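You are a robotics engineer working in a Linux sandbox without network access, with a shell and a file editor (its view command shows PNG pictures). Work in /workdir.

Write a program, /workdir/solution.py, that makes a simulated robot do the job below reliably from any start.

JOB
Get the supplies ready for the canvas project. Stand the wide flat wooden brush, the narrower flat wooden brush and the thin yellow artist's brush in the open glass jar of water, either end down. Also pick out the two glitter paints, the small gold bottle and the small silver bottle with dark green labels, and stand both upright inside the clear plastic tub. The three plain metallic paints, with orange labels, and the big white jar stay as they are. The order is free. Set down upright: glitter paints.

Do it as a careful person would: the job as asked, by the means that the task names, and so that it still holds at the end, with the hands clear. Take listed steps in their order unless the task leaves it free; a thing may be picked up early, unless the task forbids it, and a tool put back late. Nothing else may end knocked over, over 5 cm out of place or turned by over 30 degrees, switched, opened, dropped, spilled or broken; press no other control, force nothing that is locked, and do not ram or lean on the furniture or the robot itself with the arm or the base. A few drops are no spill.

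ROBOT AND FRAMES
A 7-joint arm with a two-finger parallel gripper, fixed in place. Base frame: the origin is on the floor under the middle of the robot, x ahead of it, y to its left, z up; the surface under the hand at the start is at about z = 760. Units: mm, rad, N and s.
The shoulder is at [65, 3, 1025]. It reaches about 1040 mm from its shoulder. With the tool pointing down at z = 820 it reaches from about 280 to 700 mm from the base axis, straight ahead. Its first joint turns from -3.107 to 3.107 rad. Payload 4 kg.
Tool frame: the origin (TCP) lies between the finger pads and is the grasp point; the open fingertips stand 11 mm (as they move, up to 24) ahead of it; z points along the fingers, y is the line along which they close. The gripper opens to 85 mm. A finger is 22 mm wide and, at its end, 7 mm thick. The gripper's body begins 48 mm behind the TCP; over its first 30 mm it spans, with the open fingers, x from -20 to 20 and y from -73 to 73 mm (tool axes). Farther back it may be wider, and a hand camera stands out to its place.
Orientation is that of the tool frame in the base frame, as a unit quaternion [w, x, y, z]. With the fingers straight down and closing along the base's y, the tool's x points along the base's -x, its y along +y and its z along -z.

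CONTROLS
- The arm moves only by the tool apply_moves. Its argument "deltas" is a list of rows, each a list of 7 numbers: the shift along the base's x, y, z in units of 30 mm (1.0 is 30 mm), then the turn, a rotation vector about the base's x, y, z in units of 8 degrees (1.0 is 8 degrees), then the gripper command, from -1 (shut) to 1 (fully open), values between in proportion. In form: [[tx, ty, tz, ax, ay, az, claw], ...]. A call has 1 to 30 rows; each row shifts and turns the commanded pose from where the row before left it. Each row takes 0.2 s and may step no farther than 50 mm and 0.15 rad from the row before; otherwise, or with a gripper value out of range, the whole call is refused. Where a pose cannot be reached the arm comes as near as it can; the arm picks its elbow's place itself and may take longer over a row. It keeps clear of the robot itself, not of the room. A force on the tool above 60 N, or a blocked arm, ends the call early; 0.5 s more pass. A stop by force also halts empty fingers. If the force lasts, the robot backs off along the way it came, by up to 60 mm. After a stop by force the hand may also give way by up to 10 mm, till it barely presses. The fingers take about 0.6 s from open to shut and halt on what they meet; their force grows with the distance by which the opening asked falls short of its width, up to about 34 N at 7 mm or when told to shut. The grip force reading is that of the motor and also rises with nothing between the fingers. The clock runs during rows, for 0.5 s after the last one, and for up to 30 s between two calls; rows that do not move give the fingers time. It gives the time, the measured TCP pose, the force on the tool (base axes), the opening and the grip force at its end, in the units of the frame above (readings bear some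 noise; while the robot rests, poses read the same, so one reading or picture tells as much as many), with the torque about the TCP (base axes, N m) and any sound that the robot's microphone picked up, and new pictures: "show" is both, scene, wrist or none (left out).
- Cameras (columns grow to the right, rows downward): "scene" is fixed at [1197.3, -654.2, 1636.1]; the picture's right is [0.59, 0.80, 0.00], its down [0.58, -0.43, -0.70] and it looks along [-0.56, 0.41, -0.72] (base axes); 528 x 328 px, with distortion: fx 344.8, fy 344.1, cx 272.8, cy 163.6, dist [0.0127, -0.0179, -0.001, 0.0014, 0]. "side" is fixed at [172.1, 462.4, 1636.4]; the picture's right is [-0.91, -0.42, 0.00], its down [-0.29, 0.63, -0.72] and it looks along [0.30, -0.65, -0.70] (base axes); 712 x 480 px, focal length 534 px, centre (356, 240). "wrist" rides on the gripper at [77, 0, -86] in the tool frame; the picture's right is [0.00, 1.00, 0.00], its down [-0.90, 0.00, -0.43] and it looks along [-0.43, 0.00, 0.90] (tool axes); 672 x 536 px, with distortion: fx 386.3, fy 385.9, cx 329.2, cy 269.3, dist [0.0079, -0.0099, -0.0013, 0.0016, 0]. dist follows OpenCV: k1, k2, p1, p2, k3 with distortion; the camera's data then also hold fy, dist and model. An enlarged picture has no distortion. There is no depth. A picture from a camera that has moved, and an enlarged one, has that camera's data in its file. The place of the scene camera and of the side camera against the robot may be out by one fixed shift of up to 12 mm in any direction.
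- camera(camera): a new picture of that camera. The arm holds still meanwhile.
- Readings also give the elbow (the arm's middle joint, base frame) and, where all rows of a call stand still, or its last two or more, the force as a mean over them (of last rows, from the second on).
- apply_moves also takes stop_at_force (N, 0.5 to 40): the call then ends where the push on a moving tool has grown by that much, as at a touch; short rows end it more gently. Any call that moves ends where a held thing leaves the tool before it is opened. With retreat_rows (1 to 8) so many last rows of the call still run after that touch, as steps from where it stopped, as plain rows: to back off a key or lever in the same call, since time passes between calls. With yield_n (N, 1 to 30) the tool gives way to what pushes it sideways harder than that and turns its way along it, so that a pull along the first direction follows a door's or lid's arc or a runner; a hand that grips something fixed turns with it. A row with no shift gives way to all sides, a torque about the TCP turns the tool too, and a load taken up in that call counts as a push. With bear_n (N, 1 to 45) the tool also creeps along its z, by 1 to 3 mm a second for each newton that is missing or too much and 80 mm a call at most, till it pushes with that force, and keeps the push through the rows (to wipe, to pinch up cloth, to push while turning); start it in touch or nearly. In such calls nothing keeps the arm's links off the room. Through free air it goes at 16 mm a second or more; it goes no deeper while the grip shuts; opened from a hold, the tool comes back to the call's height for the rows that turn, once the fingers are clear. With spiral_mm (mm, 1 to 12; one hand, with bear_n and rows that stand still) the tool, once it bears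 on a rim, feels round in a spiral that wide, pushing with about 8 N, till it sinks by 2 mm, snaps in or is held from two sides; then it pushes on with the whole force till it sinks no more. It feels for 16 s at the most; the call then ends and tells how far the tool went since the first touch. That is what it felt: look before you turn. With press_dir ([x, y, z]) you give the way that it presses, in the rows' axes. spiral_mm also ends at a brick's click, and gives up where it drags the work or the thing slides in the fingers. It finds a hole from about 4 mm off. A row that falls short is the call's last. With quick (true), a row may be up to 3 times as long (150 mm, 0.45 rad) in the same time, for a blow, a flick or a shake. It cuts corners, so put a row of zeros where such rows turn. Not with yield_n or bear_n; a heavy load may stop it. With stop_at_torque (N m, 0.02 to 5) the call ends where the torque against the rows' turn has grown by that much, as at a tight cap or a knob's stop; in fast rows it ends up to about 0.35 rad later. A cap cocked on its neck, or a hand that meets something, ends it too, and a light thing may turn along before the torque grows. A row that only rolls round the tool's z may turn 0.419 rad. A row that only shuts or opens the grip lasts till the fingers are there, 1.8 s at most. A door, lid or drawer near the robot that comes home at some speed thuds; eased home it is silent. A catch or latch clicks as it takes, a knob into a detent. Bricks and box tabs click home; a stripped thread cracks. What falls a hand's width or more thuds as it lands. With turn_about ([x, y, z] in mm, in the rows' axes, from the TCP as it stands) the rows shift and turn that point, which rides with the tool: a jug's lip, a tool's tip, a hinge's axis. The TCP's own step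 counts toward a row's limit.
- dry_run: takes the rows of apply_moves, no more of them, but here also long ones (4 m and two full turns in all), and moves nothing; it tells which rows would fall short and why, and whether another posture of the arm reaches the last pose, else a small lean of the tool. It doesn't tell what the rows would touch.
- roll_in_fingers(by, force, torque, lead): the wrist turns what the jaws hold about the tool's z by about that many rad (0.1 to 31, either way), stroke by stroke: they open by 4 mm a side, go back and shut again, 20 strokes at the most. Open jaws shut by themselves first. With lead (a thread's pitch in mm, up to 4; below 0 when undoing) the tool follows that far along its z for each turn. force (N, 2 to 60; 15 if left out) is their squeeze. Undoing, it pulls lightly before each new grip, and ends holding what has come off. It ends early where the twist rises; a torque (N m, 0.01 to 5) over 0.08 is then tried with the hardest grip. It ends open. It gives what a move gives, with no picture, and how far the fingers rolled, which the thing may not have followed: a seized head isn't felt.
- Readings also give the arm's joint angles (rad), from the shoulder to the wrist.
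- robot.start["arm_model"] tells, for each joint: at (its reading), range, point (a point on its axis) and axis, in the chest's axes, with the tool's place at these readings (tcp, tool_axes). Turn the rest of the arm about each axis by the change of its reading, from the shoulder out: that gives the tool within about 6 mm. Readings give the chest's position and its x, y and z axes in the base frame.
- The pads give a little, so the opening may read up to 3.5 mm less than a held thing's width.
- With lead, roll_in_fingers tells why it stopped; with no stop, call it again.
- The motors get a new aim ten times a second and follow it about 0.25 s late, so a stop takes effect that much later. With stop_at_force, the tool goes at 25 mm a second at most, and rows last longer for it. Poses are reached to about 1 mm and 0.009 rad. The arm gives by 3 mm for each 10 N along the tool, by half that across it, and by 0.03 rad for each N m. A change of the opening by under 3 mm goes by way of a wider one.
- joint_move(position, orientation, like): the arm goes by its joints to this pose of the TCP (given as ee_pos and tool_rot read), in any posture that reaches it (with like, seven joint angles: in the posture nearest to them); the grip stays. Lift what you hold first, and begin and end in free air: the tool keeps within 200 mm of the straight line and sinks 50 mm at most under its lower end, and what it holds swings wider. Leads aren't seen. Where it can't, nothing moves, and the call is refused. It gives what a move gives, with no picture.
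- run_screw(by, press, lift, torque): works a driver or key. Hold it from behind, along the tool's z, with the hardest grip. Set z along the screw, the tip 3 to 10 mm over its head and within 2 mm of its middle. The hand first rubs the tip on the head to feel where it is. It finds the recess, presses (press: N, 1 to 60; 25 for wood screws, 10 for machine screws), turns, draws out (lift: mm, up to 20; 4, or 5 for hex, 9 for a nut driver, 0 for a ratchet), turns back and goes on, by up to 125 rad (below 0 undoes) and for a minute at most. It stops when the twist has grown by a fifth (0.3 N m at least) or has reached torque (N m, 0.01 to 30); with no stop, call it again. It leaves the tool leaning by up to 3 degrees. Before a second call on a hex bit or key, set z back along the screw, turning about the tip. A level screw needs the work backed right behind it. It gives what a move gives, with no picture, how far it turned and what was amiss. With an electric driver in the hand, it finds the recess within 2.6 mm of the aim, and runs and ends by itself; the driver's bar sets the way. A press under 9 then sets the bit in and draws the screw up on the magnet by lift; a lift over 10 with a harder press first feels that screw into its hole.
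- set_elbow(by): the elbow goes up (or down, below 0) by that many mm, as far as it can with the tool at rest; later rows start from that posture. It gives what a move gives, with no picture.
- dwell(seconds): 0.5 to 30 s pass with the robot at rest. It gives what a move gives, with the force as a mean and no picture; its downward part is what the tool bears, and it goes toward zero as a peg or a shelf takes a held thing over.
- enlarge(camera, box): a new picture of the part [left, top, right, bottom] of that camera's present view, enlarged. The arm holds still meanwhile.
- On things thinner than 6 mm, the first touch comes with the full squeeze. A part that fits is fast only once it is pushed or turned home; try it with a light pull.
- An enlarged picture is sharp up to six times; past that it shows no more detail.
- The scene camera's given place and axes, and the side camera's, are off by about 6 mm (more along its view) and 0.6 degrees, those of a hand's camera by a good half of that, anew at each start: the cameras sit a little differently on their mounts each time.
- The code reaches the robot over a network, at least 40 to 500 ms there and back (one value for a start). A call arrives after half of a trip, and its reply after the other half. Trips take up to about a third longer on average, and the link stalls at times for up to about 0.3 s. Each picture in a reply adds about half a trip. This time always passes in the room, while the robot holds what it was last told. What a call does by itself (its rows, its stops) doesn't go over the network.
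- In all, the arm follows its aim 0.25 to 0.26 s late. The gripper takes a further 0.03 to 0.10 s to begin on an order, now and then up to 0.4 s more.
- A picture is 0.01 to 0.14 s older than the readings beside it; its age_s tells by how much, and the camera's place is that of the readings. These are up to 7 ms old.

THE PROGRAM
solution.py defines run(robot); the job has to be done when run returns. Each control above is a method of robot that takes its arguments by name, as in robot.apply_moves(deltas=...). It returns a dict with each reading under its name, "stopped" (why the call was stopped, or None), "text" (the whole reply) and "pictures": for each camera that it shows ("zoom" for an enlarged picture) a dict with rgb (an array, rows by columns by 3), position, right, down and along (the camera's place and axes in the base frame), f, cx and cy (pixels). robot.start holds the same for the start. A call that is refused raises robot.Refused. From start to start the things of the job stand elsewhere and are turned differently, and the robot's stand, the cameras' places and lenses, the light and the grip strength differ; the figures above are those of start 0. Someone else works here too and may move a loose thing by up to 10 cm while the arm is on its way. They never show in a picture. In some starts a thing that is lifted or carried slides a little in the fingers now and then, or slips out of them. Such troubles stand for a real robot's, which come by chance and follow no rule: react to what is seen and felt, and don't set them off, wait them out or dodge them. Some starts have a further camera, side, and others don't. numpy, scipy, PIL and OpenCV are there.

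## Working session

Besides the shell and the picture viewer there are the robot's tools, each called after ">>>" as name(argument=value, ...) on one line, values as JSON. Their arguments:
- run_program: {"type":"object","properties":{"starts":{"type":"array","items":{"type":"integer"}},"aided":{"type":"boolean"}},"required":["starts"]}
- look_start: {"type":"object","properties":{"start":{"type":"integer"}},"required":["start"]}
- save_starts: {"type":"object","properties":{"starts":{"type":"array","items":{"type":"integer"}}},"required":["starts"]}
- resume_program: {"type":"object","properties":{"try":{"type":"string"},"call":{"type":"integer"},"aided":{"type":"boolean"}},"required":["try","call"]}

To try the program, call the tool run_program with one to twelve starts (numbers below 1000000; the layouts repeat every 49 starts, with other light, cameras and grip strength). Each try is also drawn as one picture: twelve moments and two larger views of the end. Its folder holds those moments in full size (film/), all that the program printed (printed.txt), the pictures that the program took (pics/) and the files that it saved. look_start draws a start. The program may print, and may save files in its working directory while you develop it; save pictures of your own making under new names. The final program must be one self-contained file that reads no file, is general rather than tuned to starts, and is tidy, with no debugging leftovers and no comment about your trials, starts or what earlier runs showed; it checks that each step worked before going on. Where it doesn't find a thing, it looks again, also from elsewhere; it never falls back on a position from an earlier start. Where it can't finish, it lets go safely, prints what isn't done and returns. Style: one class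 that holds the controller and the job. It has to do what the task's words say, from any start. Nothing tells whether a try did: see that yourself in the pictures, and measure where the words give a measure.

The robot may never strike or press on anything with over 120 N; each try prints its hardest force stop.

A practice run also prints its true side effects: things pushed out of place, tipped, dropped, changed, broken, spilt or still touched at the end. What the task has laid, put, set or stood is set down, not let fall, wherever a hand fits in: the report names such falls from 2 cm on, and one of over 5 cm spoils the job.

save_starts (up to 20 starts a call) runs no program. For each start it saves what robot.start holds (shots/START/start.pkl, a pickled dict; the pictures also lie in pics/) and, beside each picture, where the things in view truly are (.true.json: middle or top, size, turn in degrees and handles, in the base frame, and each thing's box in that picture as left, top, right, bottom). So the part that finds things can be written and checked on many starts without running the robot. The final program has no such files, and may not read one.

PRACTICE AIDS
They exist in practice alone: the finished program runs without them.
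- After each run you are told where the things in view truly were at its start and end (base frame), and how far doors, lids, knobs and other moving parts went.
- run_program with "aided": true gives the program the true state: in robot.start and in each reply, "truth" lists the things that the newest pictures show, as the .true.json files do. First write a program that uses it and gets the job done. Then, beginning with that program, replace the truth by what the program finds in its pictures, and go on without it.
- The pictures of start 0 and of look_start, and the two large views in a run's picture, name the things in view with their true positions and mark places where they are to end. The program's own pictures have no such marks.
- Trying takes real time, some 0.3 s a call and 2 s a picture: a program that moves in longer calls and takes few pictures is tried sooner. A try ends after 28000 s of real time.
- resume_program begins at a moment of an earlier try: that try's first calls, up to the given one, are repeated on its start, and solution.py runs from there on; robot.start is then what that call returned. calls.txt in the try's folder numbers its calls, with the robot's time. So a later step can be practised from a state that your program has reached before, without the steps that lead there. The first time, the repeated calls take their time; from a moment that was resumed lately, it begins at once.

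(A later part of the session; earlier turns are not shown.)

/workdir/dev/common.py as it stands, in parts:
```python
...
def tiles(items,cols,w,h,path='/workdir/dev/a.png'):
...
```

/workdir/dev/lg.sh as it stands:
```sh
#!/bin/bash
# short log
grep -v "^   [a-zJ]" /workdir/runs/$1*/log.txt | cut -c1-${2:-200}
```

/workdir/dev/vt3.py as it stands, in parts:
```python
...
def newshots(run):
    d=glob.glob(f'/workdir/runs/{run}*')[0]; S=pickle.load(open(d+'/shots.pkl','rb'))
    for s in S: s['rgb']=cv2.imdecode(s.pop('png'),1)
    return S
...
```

>>> run_program(starts=[1030,1033,1034,1036], aided=true)

```text
start 1030: the program ran to its end; ended at 390 s after 223 calls; force stops 0; side effects: none; picture: runs/017_start1030/film.png
truly, at the start (base frame, mm): wide chip brush middle [686.0, -182.0, 803.0], turned -10.0 degrees; rinsing jar middle [361.0, -558.0, 817.0], turned -79.0 degrees; round display stand middle [904.0, -116.0, 794.0], turned -90.0 degrees; narrow chip brush middle [682.0, -138.0, 806.0], turned -6.0 degrees; yellow artist brush middle [675.0, -114.0, 802.0], turned 0.0 degrees; gold glitter paint bottle middle [865.0, -7.0, 867.0], turned -93.0 degrees; clear mixing tub middle [843.0, -117.0, 854.0], turned -90.0 degrees; silver glitter paint bottle middle [889.0, -38.0, 867.0], turned -76.0 degrees
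truly, at the end (base frame, mm): wide chip brush middle [686.0, -182.0, 803.0], turned -10.0 degrees; rinsing jar middle [361.0, -558.0, 817.0], turned -79.0 degrees; round display stand middle [904.0, -116.0, 794.0], turned -90.0 degrees; narrow chip brush middle [682.0, -138.0, 806.0], turned -6.0 degrees; yellow artist brush middle [675.0, -114.0, 802.0], turned 0.0 degrees; gold glitter paint bottle middle [864.0, -120.0, 871.0], turned -64.0 degrees; clear mixing tub middle [843.0, -117.0, 854.0], turned -90.0 degrees; silver glitter paint bottle middle [822.0, -114.0, 871.0], turned -73.0 degrees; silver glitter paint flip lid middle [822.0, -114.0, 923.0], turned to -0.0 degrees (shut 0.0, open 150.0); black bottle cap middle [822.0, -114.0, 912.0], turned -73.0 degrees; gold glitter paint flip lid middle [864.0, -120.0, 923.0], turned to -0.0 degrees (shut 0.0, open 150.0); black bottle cap middle [864.0, -120.0, 912.0], turned -64.0 degrees; brown jar lid middle [961.0, -90.0, 945.0], turned -89.0 degrees; gold paint flip lid middle [911.0, -172.0, 919.0], turned to -0.0 degrees (shut 0.0, open 150.0); black bottle cap middle [911.0, -172.0, 908.0], turned -98.0 degrees; base paint jar middle [961.0, -90.0, 885.0], turned -89.0 degrees
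truly, parts that move: pearl paint flip lid turns from 0 (shut) to 150 (open) degrees: -0 at the start, -0 to -0 on the way, -0 at the end; gold paint flip lid turns from 0 (shut) to 150 (open) degrees: -0 at the start, -0 to -0 on the way, -0 at the end; silver paint flip lid turns from 0 (shut) to 150 (open) degrees: -0 at the start, -0 to -0 on the way, -0 at the end; silver glitter paint flip lid turns from 0 (shut) to 150 (open) degrees: -0 at the start, -0 to 0.1 on the way, -0 at the end; gold glitter paint flip lid turns from 0 (shut) to 150 (open) degrees: -0 at the start, -0 to -0 on the way, -0 at the end
Setback: the paint bottle slipped out of the fingers
Setback: the paint bottle slipped out of the fingers
Done.

start 1033: the program ran to its end; ended at 337 s after 183 calls; force stops 0; side effects: gold glitter was dropped, not set down; gold glitter paint bottle was let fall 11 cm into its place; picture: runs/017_start1033/film.png
truly, at the start (base frame, mm): wide chip brush middle [686.0, -132.0, 803.0], turned -10.0 degrees; rinsing jar middle [349.0, -206.0, 817.0], turned -127.0 degrees; round display stand middle [904.0, -66.0, 794.0], turned -90.0 degrees; narrow chip brush middle [682.0, -88.0, 806.0], turned -6.0 degrees; yellow artist brush middle [675.0, -64.0, 802.0], turned 0.0 degrees; gold glitter paint bottle middle [865.0, 43.0, 867.0], turned -93.0 degrees; clear mixing tub middle [843.0, -67.0, 854.0], turned -90.0 degrees; silver glitter paint bottle middle [889.0, 12.0, 867.0], turned -76.0 degrees
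truly, at the end (base frame, mm): wide chip brush middle [686.0, -132.0, 803.0], turned -10.0 degrees; rinsing jar middle [349.0, -206.0, 817.0], turned -127.0 degrees; round display stand middle [904.0, -66.0, 794.0], turned -90.0 degrees; narrow chip brush middle [682.0, -88.0, 806.0], turned -6.0 degrees; yellow artist brush middle [675.0, -64.0, 802.0], turned 0.0 degrees; gold glitter paint bottle middle [868.0, -43.0, 871.0], turned -72.0 degrees; clear mixing tub middle [843.0, -67.0, 854.0], turned -90.0 degrees; silver glitter paint bottle middle [822.0, -65.0, 871.0], turned -56.0 degrees; silver glitter paint flip lid middle [822.0, -65.0, 923.0], turned to -0.0 degrees (shut 0.0, open 150.0); gold glitter paint flip lid middle [868.0, -43.0, 923.0], turned to -0.0 degrees (shut 0.0, open 150.0); black bottle cap middle [822.0, -65.0, 912.0], turned -56.0 degrees; black bottle cap middle [868.0, -43.0, 912.0], turned -72.0 degrees; brown jar lid middle [961.0, -40.0, 945.0], turned -89.0 degrees; gold paint flip lid middle [911.0, -122.0, 919.0], turned to -0.0 degrees (shut 0.0, open 150.0); black bottle cap middle [911.0, -122.0, 908.0], turned -98.0 degrees; base paint jar middle [961.0, -40.0, 885.0], turned -89.0 degrees
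truly, parts that move: pearl paint flip lid turns from 0 (shut) to 150 (open) degrees: -0 at the start, -0 to -0 on the way, -0 at the end; gold paint flip lid turns from 0 (shut) to 150 (open) degrees: -0 at the start, -0 to -0 on the way, -0 at the end; silver paint flip lid turns from 0 (shut) to 150 (open) degrees: -0 at the start, -0 to -0 on the way, -0 at the end; silver glitter paint flip lid turns from 0 (shut) to 150 (open) degrees: -0 at the start, -0 to -0 on the way, -0 at the end; gold glitter paint flip lid turns from 0 (shut) to 150 (open) degrees: -0 at the start, -0 to -0 on the way, -0 at the end
Setback: the paint bottle slipped out of the fingers
Setback: the paint bottle slipped out of the fingers
Done.

start 1034: the program ran to its end; ended at 426 s after 224 calls; force stops 0; side effects: none; picture: runs/017_start1034/film.png
truly, at the start (base frame, mm): wide chip brush middle [686.0, -132.0, 803.0], turned -10.0 degrees; rinsing jar middle [396.0, -360.0, 817.0], turned -106.0 degrees; round display stand middle [904.0, -66.0, 794.0], turned -90.0 degrees; narrow chip brush middle [682.0, -88.0, 806.0], turned -6.0 degrees; yellow artist brush middle [675.0, -64.0, 802.0], turned 0.0 degrees; gold glitter paint bottle middle [865.0, 43.0, 867.0], turned -93.0 degrees; clear mixing tub middle [843.0, -67.0, 854.0], turned -90.0 degrees; silver glitter paint bottle middle [889.0, 12.0, 867.0], turned -76.0 degrees
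truly, at the end (base frame, mm): wide chip brush middle [686.0, -132.0, 803.0], turned -10.0 degrees; rinsing jar middle [396.0, -360.0, 817.0], turned -106.0 degrees; round display stand middle [904.0, -66.0, 794.0], turned -90.0 degrees; narrow chip brush middle [682.0, -88.0, 806.0], turned -6.0 degrees; yellow artist brush middle [675.0, -64.0, 802.0], turned 0.0 degrees; gold glitter paint bottle middle [866.0, -68.0, 871.0], turned -69.0 degrees; clear mixing tub middle [843.0, -67.0, 854.0], turned -90.0 degrees; silver glitter paint bottle middle [822.0, -66.0, 871.0], turned -56.0 degrees; silver glitter paint flip lid middle [822.0, -66.0, 923.0], turned to -0.0 degrees (shut 0.0, open 150.0); black bottle cap middle [822.0, -66.0, 912.0], turned -56.0 degrees; gold glitter paint flip lid middle [866.0, -69.0, 923.0], turned to -0.0 degrees (shut 0.0, open 150.0); black bottle cap middle [866.0, -68.0, 912.0], turned -69.0 degrees; brown jar lid middle [961.0, -40.0, 945.0], turned -89.0 degrees; gold paint flip lid middle [911.0, -122.0, 919.0], turned to -0.0 degrees (shut 0.0, open 150.0); black bottle cap middle [911.0, -122.0, 908.0], turned -98.0 degrees; base paint jar middle [961.0, -40.0, 885.0], turned -89.0 degrees
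truly, parts that move: pearl paint flip lid turns from 0 (shut) to 150 (open) degrees: -0 at the start, -0 to -0 on the way, -0 at the end; gold paint flip lid turns from 0 (shut) to 150 (open) degrees: -0 at the start, -0 to -0 on the way, -0 at the end; silver paint flip lid turns from 0 (shut) to 150 (open) degrees: -0 at the start, -0 to -0 on the way, -0 at the end; silver glitter paint flip lid turns from 0 (shut) to 150 (open) degrees: -0 at the start, -0 to -0 on the way, -0 at the end; gold glitter paint flip lid turns from 0 (shut) to 150 (open) degrees: -0 at the start, -0 to -0 on the way, -0 at the end
Setback: the paint bottle slipped out of the fingers
Setback: the paint bottle slipped out of the fingers
Done.

start 1036: the program ran to its end; ended at 1048 s after 488 calls; force stops 0; side effects: gold glitter tipped; gold glitter was dropped, not set down; gold glitter paint bottle was let fall 9 cm into its place; picture: runs/017_start1036/film.png
truly, at the start (base frame, mm): wide chip brush middle [686.0, -132.0, 803.0], turned -10.0 degrees; rinsing jar middle [285.0, -217.0, 817.0], turned 158.0 degrees; round display stand middle [904.0, -66.0, 794.0], turned -90.0 degrees; narrow chip brush middle [682.0, -88.0, 806.0], turned -6.0 degrees; yellow artist brush middle [675.0, -64.0, 802.0], turned 0.0 degrees; gold glitter paint bottle middle [865.0, 43.0, 867.0], turned -93.0 degrees; clear mixing tub middle [843.0, -67.0, 854.0], turned -90.0 degrees; silver glitter paint bottle middle [889.0, 12.0, 867.0], turned -76.0 degrees
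truly, at the end (base frame, mm): wide chip brush middle [676.0, -138.0, 800.0], turned -10.0 degrees; rinsing jar middle [285.0, -217.0, 817.0], turned 158.0 degrees; round display stand middle [904.0, -66.0, 794.0], turned -90.0 degrees; narrow chip brush middle [678.0, -89.0, 805.0], turned -5.0 degrees; yellow artist brush middle [674.0, -64.0, 802.0], turned 0.0 degrees; gold glitter paint bottle middle [828.0, 18.0, 838.0], turned -77.0 degrees; clear mixing tub middle [842.0, -69.0, 854.0], turned -89.0 degrees; silver glitter paint bottle middle [863.0, -71.0, 871.0], turned -40.0 degrees; silver glitter paint flip lid middle [863.0, -71.0, 923.0], turned to -0.0 degrees (shut 0.0, open 150.0); black bottle cap middle [863.0, -71.0, 912.0], turned -40.0 degrees; gold glitter paint flip lid middle [778.0, 4.0, 837.0], turned to -0.0 degrees (shut 0.0, open 150.0); black bottle cap middle [789.0, 7.0, 837.0], turned -77.0 degrees; brown jar lid middle [962.0, -40.0, 945.0], turned -90.0 degrees; gold paint flip lid middle [911.0, -122.0, 919.0], turned to -0.0 degrees (shut 0.0, open 150.0); black bottle cap middle [911.0, -122.0, 908.0], turned -98.0 degrees; pearl paint flip lid middle [885.0, -168.0, 919.0], turned to -0.0 degrees (shut 0.0, open 150.0)
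truly, parts that move: pearl paint flip lid turns from 0 (shut) to 150 (open) degrees: -0 at the start, -0 to -0 on the way, -0 at the end; gold paint flip lid turns from 0 (shut) to 150 (open) degrees: -0 at the start, -0 to -0 on the way, -0 at the end; silver paint flip lid turns from 0 (shut) to 150 (open) degrees: -0 at the start, -0 to -0 on the way, -0 at the end; silver glitter paint flip lid turns from 0 (shut) to 150 (open) degrees: -0 at the start, -0 to -0 on the way, -0 at the end; gold glitter paint flip lid turns from 0 (shut) to 150 (open) degrees: -0 at the start, -0 to -0 on the way, -0 at the end
Setback: the paint bottle slipped out of the fingers
Setback: the paint bottle slipped out of the fingers
Setback: the fingers missed the paint bottle
Setback: the fingers missed the paint bottle
Setback: the fingers missed the paint bottle
Setback: the fingers have no room at the glitter paint
Setback: the fingers missed the paint bottle
Setback: the fingers missed the paint bottle
Setback: the fingers missed the paint bottle
Not done: the glitter paints are not both upright in the tub.
```

```bash
cd /workdir; for s in 1030 1033 1034 1036; do echo == $s; dev/lg.sh 017_start$s 170 | grep -v "locate stand\|locate white\|locate water\|locate paint\|GET_CLEAR\|SURVEY"; done
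```

```text
== 1030
  locate tub [ 842.7 -116.9  821. ] [  0 -90   0] [1.1, 1.1, 1.1, 1.1, 0.59, 0.48]
STAND tub [ 842.7 -116.9] wj [961.8 -89.9] bar -4.80 [865.  -7.] -3.55 [889. -38.] -4.10 [ 910. -172.] -5.51 [ 929. -236.] -5.54 [ 885. -218.] -6.60
  locate cap [865.   -6.3 872. ] [  0 -90   0] [1.17, 1.17]
PICK paint bottle [864.6  -6.8 872. ] [  0 -90   0] room 7.9 open 38 hold [39.    0.96 13.  ] hand [858.5  -2.5 921.6] [-35 -35   0]
PUT_IN_TUB real 195
DROP INJECTED row 1
PRINT Setback: the paint bottle slipped out of the fingers
  locate tub [ 842.7 -117.1  821. ] [  0 -90   0] [1.1, 1.1, 1.1, 1.1, 0.6, 0.37]
STAND tub [ 842.7 -117.1] wj [961.5 -90.1] bar -4.74 [867. -11.] -3.53 [889. -38.] -4.12 [ 910. -173.] -5.37 [ 929. -236.] -5.44 [ 885. -218.] -6.70
  locate cap [867.8 -11.3 872. ] [  0 -90   0] [1.02, 1.02]
PICK paint bottle [866.7 -11.4 872. ] [  0 -90   0] room 5.2 open 38 hold [39.    0.87 13.  ] hand [860.3  -5.9 921. ] [-41 -40   0]
PUT_IN_TUB real 288
  locate tub [ 843.4 -117.1  821. ] [  0 -90   0] [0.4, 0.23, 0.23, 0.22, 0.22, 0.18]
RELEASE real 315
  locate tub [ 842.6 -117.   821. ] [  0 -90   0] [1.05, 1.05, 1.05, 0.58, 0.58, 0.31]
STAND tub [ 842.6 -117. ] wj [961.7 -90. ] bar -4.60 [ 864. -120.] -3.76 [889. -38.] -4.07 [ 910. -172.] -5.12 [ 929. -236.] -5.35 [ 885. -218.] -6.65
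  locate cap [889.7 -37.  872. ] [  0 -90   0] [1.04, 1.04]
PICK paint bottle [888.6 -37.7 872. ] [  0 -90   0] room 8.3 open 38 hold [39.    0.96 13.  ] hand [881.3 -36.1 921.6] [-12 -35   0]
DROP INJECTED row 3
PRINT Setback: the paint bottle slipped out of the fingers
  locate tub [ 842.8 -116.9  821. ] [  0 -90   0] [1.05, 1.05, 1.05, 0.58, 0.45, 0.4]
STAND tub [ 842.8 -116.9] wj [962.  -90.3] bar -4.57 [ 864. -120.] -3.74 [889. -37.] -4.06 [ 929. -235.] -5.09 [ 910. -172.] -5.22 [ 885. -218.] -6.61
  locate cap [889.9 -36.7 872. ] [  0 -90   0] [0.99, 0.99]
PICK paint bottle [888.8 -37.4 872. ] [  0 -90   0] room 7.6 open 38 hold [39.    0.96 13.  ] hand [881.5 -35.8 921.6] [-12 -35   0]
PUT_IN_TUB real 478
  locate tub [ 842.9 -117.   821. ] [  0 -90   0] [0.95, 0.95, 0.32, 0.31, 0.29, 0.22]
RELEASE real 504
  locate tub [ 842.7 -116.9  821. ] [  0 -90   0] [0.98, 0.98, 0.98, 0.56, 0.55, 0.29]
STAND tub [ 842.7 -116.9] wj [961.8 -90. ] bar -4.44 [ 865. -119.] -3.73 [ 822. -116.] -3.99 [ 929. -236.] -4.89 [ 910. -172.] -5.27 [ 885. -218.] -6.67
PRINT Done.
END real 563
== 1033
  locate tub [843.1 -65.6 821. ] [  0 -90   0] [1.09, 1.09, 0.61, 0.6, 0.6, 0.56]
STAND tub [843.1 -65.6] wj [962.1 -38.7] bar -4.61 [865.  44.] -3.75 [889.  13.] -4.26 [ 930. -186.] -4.95 [ 910. -121.] -5.69 [ 885. -167.] -6.91
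  locate cap [866.7  44.8 872. ] [  0 -90   0] [0.99, 0.99]
PICK paint bottle [865.   44.3 872. ] [  0 -90   0] room 7.8 open 38 hold [39.    0.87 13.  ] hand [858.3  49.3 921. ] [-37 -40   0]
DROP INJECTED row 2
PRINT Setback: the paint bottle slipped out of the fingers
  locate tub [843.2 -65.8 821. ] [  0 -90   0] [1.12, 1.12, 1.11, 0.64, 0.61, 0.37]
STAND tub [843.2 -65.8] wj [961.9 -38.9] bar -4.94 [864.  45.] -3.72 [889.  13.] -4.20 [ 930. -185.] -5.67 [ 911. -121.] -6.01 [ 885. -167.] -6.81
  locate cap [865.3  45.7 872. ] [  0 -90   0] [0.97, 0.96]
PICK paint bottle [864.1  44.7 872. ] [  0 -90   0] room 7.9 open 38 hold [39.    0.96 13.  ] hand [857.8  48.7 921.6] [-32 -35   0]
PUT_IN_TUB real 293
DROP INJECTED row 6
PRINT Setback: the paint bottle slipped out of the fingers
  locate tub [843.3 -65.6 821. ] [  0 -90   0] [1.03, 1.03, 1.03, 1.03, 0.58, 0.27]
STAND tub [843.3 -65.6] wj [962.  -38.9] bar -4.58 [869. -42.] -3.84 [889.  13.] -4.09 [ 930. -185.] -5.06 [ 911. -121.] -5.40 [ 885. -167.] -6.78
  locate cap [888.9  13.7 872. ] [  0 -90   0] [0.96, 0.96]
PICK paint bottle [889.4  13.2 872. ] [  0 -90   0] room 8.8 open 38 hold [39.    0.96 13.  ] hand [882.6  16.2 921.6] [-24 -35   0]
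PUT_IN_TUB real 382
  locate tub [843.6 -65.5 821. ] [  0 -90   0] [0.93, 0.52, 0.41, 0.33, 0.32, 0.23]
RELEASE real 407
  locate tub [843.2 -65.7 821. ] [  0 -90   0] [1.0, 1.0, 0.58, 0.58, 0.4, 0.32]
STAND tub [843.2 -65.7] wj [961.7 -38.9] bar -4.81 [869. -42.] -3.71 [822. -65.] -4.13 [ 911. -121.] -5.49 [ 930. -185.] -5.71 [ 885. -167.] -6.78
PRINT Done.
END real 473
== 1034
  locate tub [843.5 -66.8 821. ] [  0 -90   0] [1.1, 1.1, 1.1, 1.1, 0.59, 0.35]
STAND tub [843.5 -66.8] wj [961.9 -40.1] bar -3.91 [865.  43.] -2.86 [890.  12.] -3.29 [ 930. -186.] -4.53 [ 911. -122.] -5.09 [ 886. -168.] -6.05
  locate cap [866.4  43.2 872. ] [  0 -90   0] [1.17, 1.17]
PICK paint bottle [865.4  43.  872. ] [  0 -90   0] room 7.7 open 38 hold [39.    0.87 13.  ] hand [858.8  48.1 921. ] [-37 -40   0]
PUT_IN_TUB real 202
DROP INJECTED row 0
PRINT Setback: the paint bottle slipped out of the fingers
  locate tub [843.7 -67.  821. ] [  0 -90   0] [1.12, 1.12, 1.12, 1.12, 0.46, 0.41]
STAND tub [843.7 -67. ] wj [961.9 -40. ] bar -4.04 [865.  43.] -2.84 [890.  12.] -3.31 [ 911. -122.] -4.78 [ 930. -185.] -4.78 [ 886. -168.] -6.02
  locate cap [866.2  43.1 872. ] [  0 -90   0] [1.21, 1.21]
PICK paint bottle [865.1  43.1 872. ] [  0 -90   0] room 8.0 open 38 hold [39.    0.87 13.  ] hand [858.5  48.1 921. ] [-37 -40   0]
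PUT_IN_TUB real 299
DROP INJECTED row 0
PRINT Setback: the paint bottle slipped out of the fingers
  locate tub [843.4 -66.9 821. ] [  0 -90   0] [1.12, 1.12, 1.12, 1.12, 0.6, 0.45]
STAND tub [843.4 -66.9] wj [961.8 -40.2] bar -4.02 [865.  44.] -2.90 [890.  12.] -3.34 [ 930. -185.] -4.69 [ 911. -122.] -4.86 [ 886. -168.] -5.97
  locate cap [865.4  44.4 872. ] [  0 -90   0] [1.24, 1.19]
PICK paint bottle [865.3  43.9 872. ] [  0 -90   0] room 7.5 open 38 hold [39.    0.96 13.  ] hand [859.   47.9 921.6] [-32 -35   0]
PUT_IN_TUB real 387
  locate tub [843.8 -67.  821. ] [  0 -90   0] [0.57, 0.31, 0.3, 0.24, 0.23, 0.23]
RELEASE real 415
  locate tub [843.6 -67.  821. ] [  0 -90   0] [1.11, 1.11, 0.57, 0.55, 0.31, 0.27]
STAND tub [843.6 -67. ] wj [961.7 -40.1] bar -3.97 [867. -69.] -3.03 [890.  12.] -3.33 [ 930. -186.] -4.62 [ 911. -122.] -4.93 [ 886. -168.] -5.97
  locate cap [889.6  12.5 872. ] [  0 -90   0] [1.18, 1.17]
PICK paint bottle [889.6  11.7 872. ] [  0 -90   0] room 8.6 open 38 hold [39.    0.96 13.  ] hand [882.8  14.8 921.6] [-24 -35   0]
PUT_IN_TUB real 506
  locate tub [843.6 -66.9 821. ] [  0 -90   0] [1.08, 0.56, 0.51, 0.42, 0.31, 0.25]
RELEASE real 536
  locate tub [843.5 -67.  821. ] [  0 -90   0] [1.05, 1.05, 0.55, 0.53, 0.53, 0.29]
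STAND tub [843.5 -67. ] wj [961.7 -40.1] bar -3.92 [867. -69.] -2.96 [823. -64.] -3.25 [ 930. -185.] -4.59 [ 911. -122.] -4.89 [ 886. -168.] -6.00
PRINT Done.
END real 596
== 1036
  locate tub [841.7 -67.1 821. ] [  0 -90   0] [1.13, 1.13, 1.12, 0.61, 0.57, 0.45]
STAND tub [841.7 -67.1] wj [960.  -40.4] bar -4.05 [863.  43.] -2.92 [888.  11.] -3.41 [ 928. -186.] -4.69 [ 909. -122.] -5.34 [ 884. -168.] -6.07
  locate cap [865.1  42.4 872. ] [  0 -90   0] [1.09, 0.89]
PICK paint bottle [863.5  42.6 872. ] [  0 -90   0] room 7.8 open 38 hold [39.    0.87 13.  ] hand [856.8  47.7 921. ] [-37 -40   0]
PUT_IN_TUB real 235
DROP INJECTED row 1
PRINT Setback: the paint bottle slipped out of the fingers
  locate tub [841.7 -67.6 821. ] [  0 -90   0] [1.12, 1.12, 1.12, 1.12, 0.44, 0.43]
STAND tub [841.7 -67.6] wj [960.2 -40.3] bar -4.05 [900.  10.] -3.14 [ 928. -186.] -4.90 [ 909. -122.] -5.01 [ 884. -168.] -6.10
  lying fallen paint bottle 1.47 [834.6  41.8 839.7] [164  -3   0]; 1.28 [831.5  45.  837.4] [174 -13   0]; 1.25 [757.7  58.  841.9] [-8  0  0];
  locate fallen paint bottle [830.4  42.4 839.7] [164  -3   0] [1.53, 1.53]
PICK paint bottle [834.6  41.8 839.7] [164  -3   0] room 4.4 open 46 hold [12.    0.87 15.  ] hand [812.2  47.  850.4] [155  47 -12]
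PUT_IN_TUB real 433
DROP INJECTED row 2
PRINT Setback: the paint bottle slipped out of the fingers
  locate tub [840.5 -68.7 821. ] [  0 -90   0] [1.09, 1.09, 1.09, 0.6, 0.55, 0.41]
STAND tub [840.5 -68.7] wj [959.6 -40.3] bar -4.05 [900.  10.] -3.18 [ 909. -122.] -4.85 [ 928. -186.] -4.93 [ 884. -168.] -6.10
  lying fallen paint bottle 1.78 [822.2  16.8 837.1] [196   1   0]; 1.78 [822.3  16.8 837. ] [196   1   0]; 1.78 [822.2  16.9 837.2] [196   0   0];
  locate cap [900.    9.8 872. ] [  0 -90   0] [1.75, 1.48]
PICK paint bottle [899.9   9.5 872. ] [  0 -90   0] room 7.2 open 38 hold [39.    0.35 17.  ] hand [887.6  19.7 916.8] [-39 -70   0]
PUT_IN_TUB real 602
  locate tub [ 892.9 -108.8  821. ] [  0 -90   0] [0.17, 0.16, 0.16, 0.1, 0.1, 0.06]
RELEASE real 642
  locate tub [840.8 -68.6 821. ] [  0 -90   0] [1.09, 1.08, 1.08, 1.08, 0.59, 0.59]
STAND tub [840.8 -68.6] wj [961.  -40.1] bar -4.05 [864. -70.] -3.24 [ 928. -186.] -4.87 [ 909. -122.] -5.04 [ 884. -168.] -6.06
  lying fallen paint bottle 1.61 [822.4  17.  836.9] [196   0   0]; 1.61 [822.4  16.9 836.9] [196   0   0]; 1.38 [746.4  -4.2 838.1] [16  3  0];
  locate fallen paint bottle [811.9  12.8 836.9] [196   0   0] [1.43, 1.34]
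PICK paint bottle [822.4  17.  836.9] [196   0   0] room -2.2 open 35 hold [39.    0.87 15.  ] hand [773.4   4.5 846.2] [-155   50   12]
PRINT Setback: the fingers missed the paint bottle
  locate tub [840.7 -68.5 821. ] [  0 -90   0] [1.08, 1.07, 0.59, 0.59, 0.57, 0.39]
STAND tub [840.7 -68.5] wj [961.4 -40.1] bar -4.05 [864. -70.] -3.23 [ 909. -122.] -4.90 [ 928. -185.] -5.14 [ 884. -168.] -6.02
  lying fallen paint bottle 1.62 [821.9  16.7 837.5] [196   0   0]; 1.62 [822.   16.7 837.4] [196   1   0]; 1.34 [748.6  -6.1 829.8] [18 -7  0];
  locate fallen paint bottle [822.5  16.4 837.5] [196   0   0] [1.31, 1.31]
PICK paint bottle [821.9  16.7 837.5] [196   0   0] room -2.4 open 35 hold [39.    0.87 15.  ] hand [772.9   4.3 846.6] [-155   50   12]
PRINT Setback: the fingers missed the paint bottle
  locate tub [840.8 -68.6 821. ] [  0 -90   0] [1.07, 1.07, 1.07, 1.07, 0.56, 0.53]
STAND tub [840.8 -68.6] wj [961.4 -40.1] bar -4.05 [864. -70.] -3.27 [ 928. -186.] -4.82 [ 909. -122.] -4.88 [ 884. -168.] -6.04
  lying fallen paint bottle 1.58 [822.5  16.9 836.7] [196   1   0]; 1.58 [822.5  16.9 836.7] [196   1   0]; 1.15 [818.7  24.6 847.2] [205   6   0];
  locate fallen paint bottle [825.4  16.9 836.7] [196   1   0] [1.27, 1.27]
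PICK paint bottle [822.5  16.9 836.7] [196   1   0] room -2.6 open 35 hold [39.    0.87 15.  ] hand [773.5   4.3 845.3] [-154   50   13]
PRINT Setback: the fingers missed the paint bottle
  locate tub [840.7 -68.7 821. ] [  0 -90   0] [1.08, 1.08, 1.08, 1.08, 0.55, 0.53]
STAND tub [840.7 -68.7] wj [961.2 -40.2] bar -4.05 [864. -70.] -3.24 [ 928. -186.] -4.75 [ 909. -122.] -5.09 [ 884. -168.] -6.06
  lying fallen paint bottle 1.60 [822.2  17.1 837.1] [195   0   0]; 1.36 [745.6  -3.7 839.5] [15  6  0]; 1.20 [821.3  22.3 852.6] [203  11   0];
PRINT Setback: the fingers have no room at the glitter paint
  locate tub [840.7 -68.7 821. ] [  0 -90   0] [1.09, 1.09, 1.09, 1.09, 0.56, 0.39]
STAND tub [840.7 -68.7] wj [961.1 -40.3] bar -4.05 [864. -70.] -3.30 [ 909. -122.] -4.95 [ 928. -186.] -5.28 [ 884. -168.] -6.07
  lying fallen paint bottle 1.58 [822.1  16.9 837.3] [195   0   0]; 1.58 [822.2  17.  837.1] [195   0   0]; 1.16 [744.5   0.8 799.3] [ 16 -12   0];
  locate fallen paint bottle [811.   13.2 837.3] [195   0   0] [1.42, 1.38]
PICK paint bottle [822.1  16.9 837.3] [195   0   0] room -1.9 open 35 hold [39.    0.87 15.  ] hand [773.    5.1 846.6] [-156   50   12]
PRINT Setback: the fingers missed the paint bottle
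  locate tub [840.6 -68.5 821. ] [  0 -90   0] [1.08, 1.08, 1.08, 0.59, 0.58, 0.41]
STAND tub [840.6 -68.5] wj [961.1 -40. ] bar -4.05 [863. -70.] -3.28 [ 909. -122.] -4.99 [ 928. -185.] -5.57 [ 884. -168.] -6.05
  lying fallen paint bottle 1.61 [822.1  17.  837.2] [195   1   0]; 1.61 [822.2  17.1 837. ] [195   1   0]; 1.43 [746.   -3.6 840.3] [15  6  0];
  locate fallen paint bottle [823.8  16.7 837.2] [195   1   0] [1.3, 1.3]
PICK paint bottle [822.1  17.  837.2] [195   1   0] room -1.5 open 35 hold [39.    0.87 15.  ] hand [772.9   5.1 846.2] [-155   50   12]
PRINT Setback: the fingers missed the paint bottle
  locate tub [840.8 -68.5 821. ] [  0 -90   0] [1.08, 1.08, 1.08, 0.57, 0.53, 0.42]
STAND tub [840.8 -68.5] wj [961.3 -40. ] bar -4.05 [864. -70.] -3.28 [ 909. -122.] -5.08 [ 928. -186.] -5.14 [ 884. -168.] -6.06
  lying fallen paint bottle 1.55 [822.1  16.9 837.2] [195   1   0]; 1.55 [822.   16.9 837.3] [195   1   0]; 1.30 [746.2  -3.1 837.2] [15  1  0];
  locate fallen paint bottle [816.5  14.8 837.2] [195   1   0] [1.31, 1.31]
PICK paint bottle [822.1  16.9 837.2] [195   1   0] room -1.3 open 35 hold [39.    0.87 15.  ] hand [772.8   5.2 846.1] [-156   50   13]
PRINT Setback: the fingers missed the paint bottle
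PRINT Not done: the glitter paints are not both upright in the tub.
END real 2065
```

```bash
cd /workdir; grep -A6 "PICK paint bottle \[822" runs/017_start1036/log.txt | cut -c1-220 | head -16; cd dev; cat > t_v.py <<'E'
from vt3 import *
run=sys.argv[1]; S=newshots(run); ids=list(map(int,sys.argv[2:]))
tiles([(i,S[i]['rgb']) for i in ids],min(3,len(ids)),504,402)
E
grep -B1 "locate fallen" ../runs/017_start1036/log.txt | grep shot | head -3
```

```text
PICK paint bottle [822.4  17.  836.9] [196   0   0] room -2.2 open 35 hold [39.    0.87 15.  ] hand [773.4   4.5 846.2] [-155   50   12]
   mv [750.5   0.8 865.2] [-155   50   12] err [-0.6  0.1  1.2] q [ 0.2  0.8  0.4  1.8 -2.3  0.5 -0.7] w 34.6 g 0.0 t 476.2  
   mv [773.4   4.5 846.2] [-155   50   12] err [-7.3 -2.   7.8] q [ 0.2  0.8  0.4  1.8 -2.3  0.5 -0.7] w 34.6 g 0.9 t 478.9 {'stop_at_force': 3} stopped in row 9: the force on the tool changed by
   mv [765.3   2.4 854.6] [-155   50   12] err [-0.7  0.4 -0.7] q [ 0.2  0.8  0.4  1.8 -2.3  0.5 -0.7] w 34.6 g 0.1 t 480.0  
   mv [750.5   0.8 865.2] [-155   50   12] err [-1.1  1.  -0.3] q [ 0.2  0.8  0.4  1.8 -2.3  0.5 -0.6] w 34.6 g 0.0 t 481.4  
PRINT Setback: the fingers missed the paint bottle
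GET_CLEAR real 840
--
PICK paint bottle [822.5  16.9 836.7] [196   1   0] room -2.6 open 35 hold [39.    0.87 15.  ] hand [773.5   4.3 845.3] [-154   50   13]
   mv [750.3   0.5 864. ] [-154   50   13] err [ 1.2 -0.3 -0.5] q [ 0.2  0.8  0.4  1.8 -2.3  0.6 -0.6] w 35.1 g 0.1 t 672.8  
   mv [773.5   4.3 845.3] [-154   50   13] err [-9.2 -0.9  8.6] q [ 0.2  0.8  0.4  1.8 -2.3  0.6 -0.6] w 34.8 g 0.0 t 675.2 {'stop_at_force': 3} stopped in row 8: the force on the tool changed by
   mv [763.5   3.3 854.5] [-154   50   13] err [-0.5  0.4 -0.5] q [ 0.2  0.8  0.4  1.8 -2.3  0.6 -0.6] w 35.4 g 0.1 t 676.3  
   mv [750.3   0.5 864. ] [-154   50   13] err [-1.6 -0.6 -0. ] q [ 0.2  0.8  0.4  1.9 -2.3  0.6 -0.6] w 35.4 g 0.1 t 678.4  
PRINT Setback: the fingers missed the paint bottle
GET_CLEAR real 1316
--
   shot 24
   shot 43
   shot 52
```

```bash
cd /workdir/dev; python3 t_v.py 017_start1036 41 42 43 && echo ok
```

```text
ok
```

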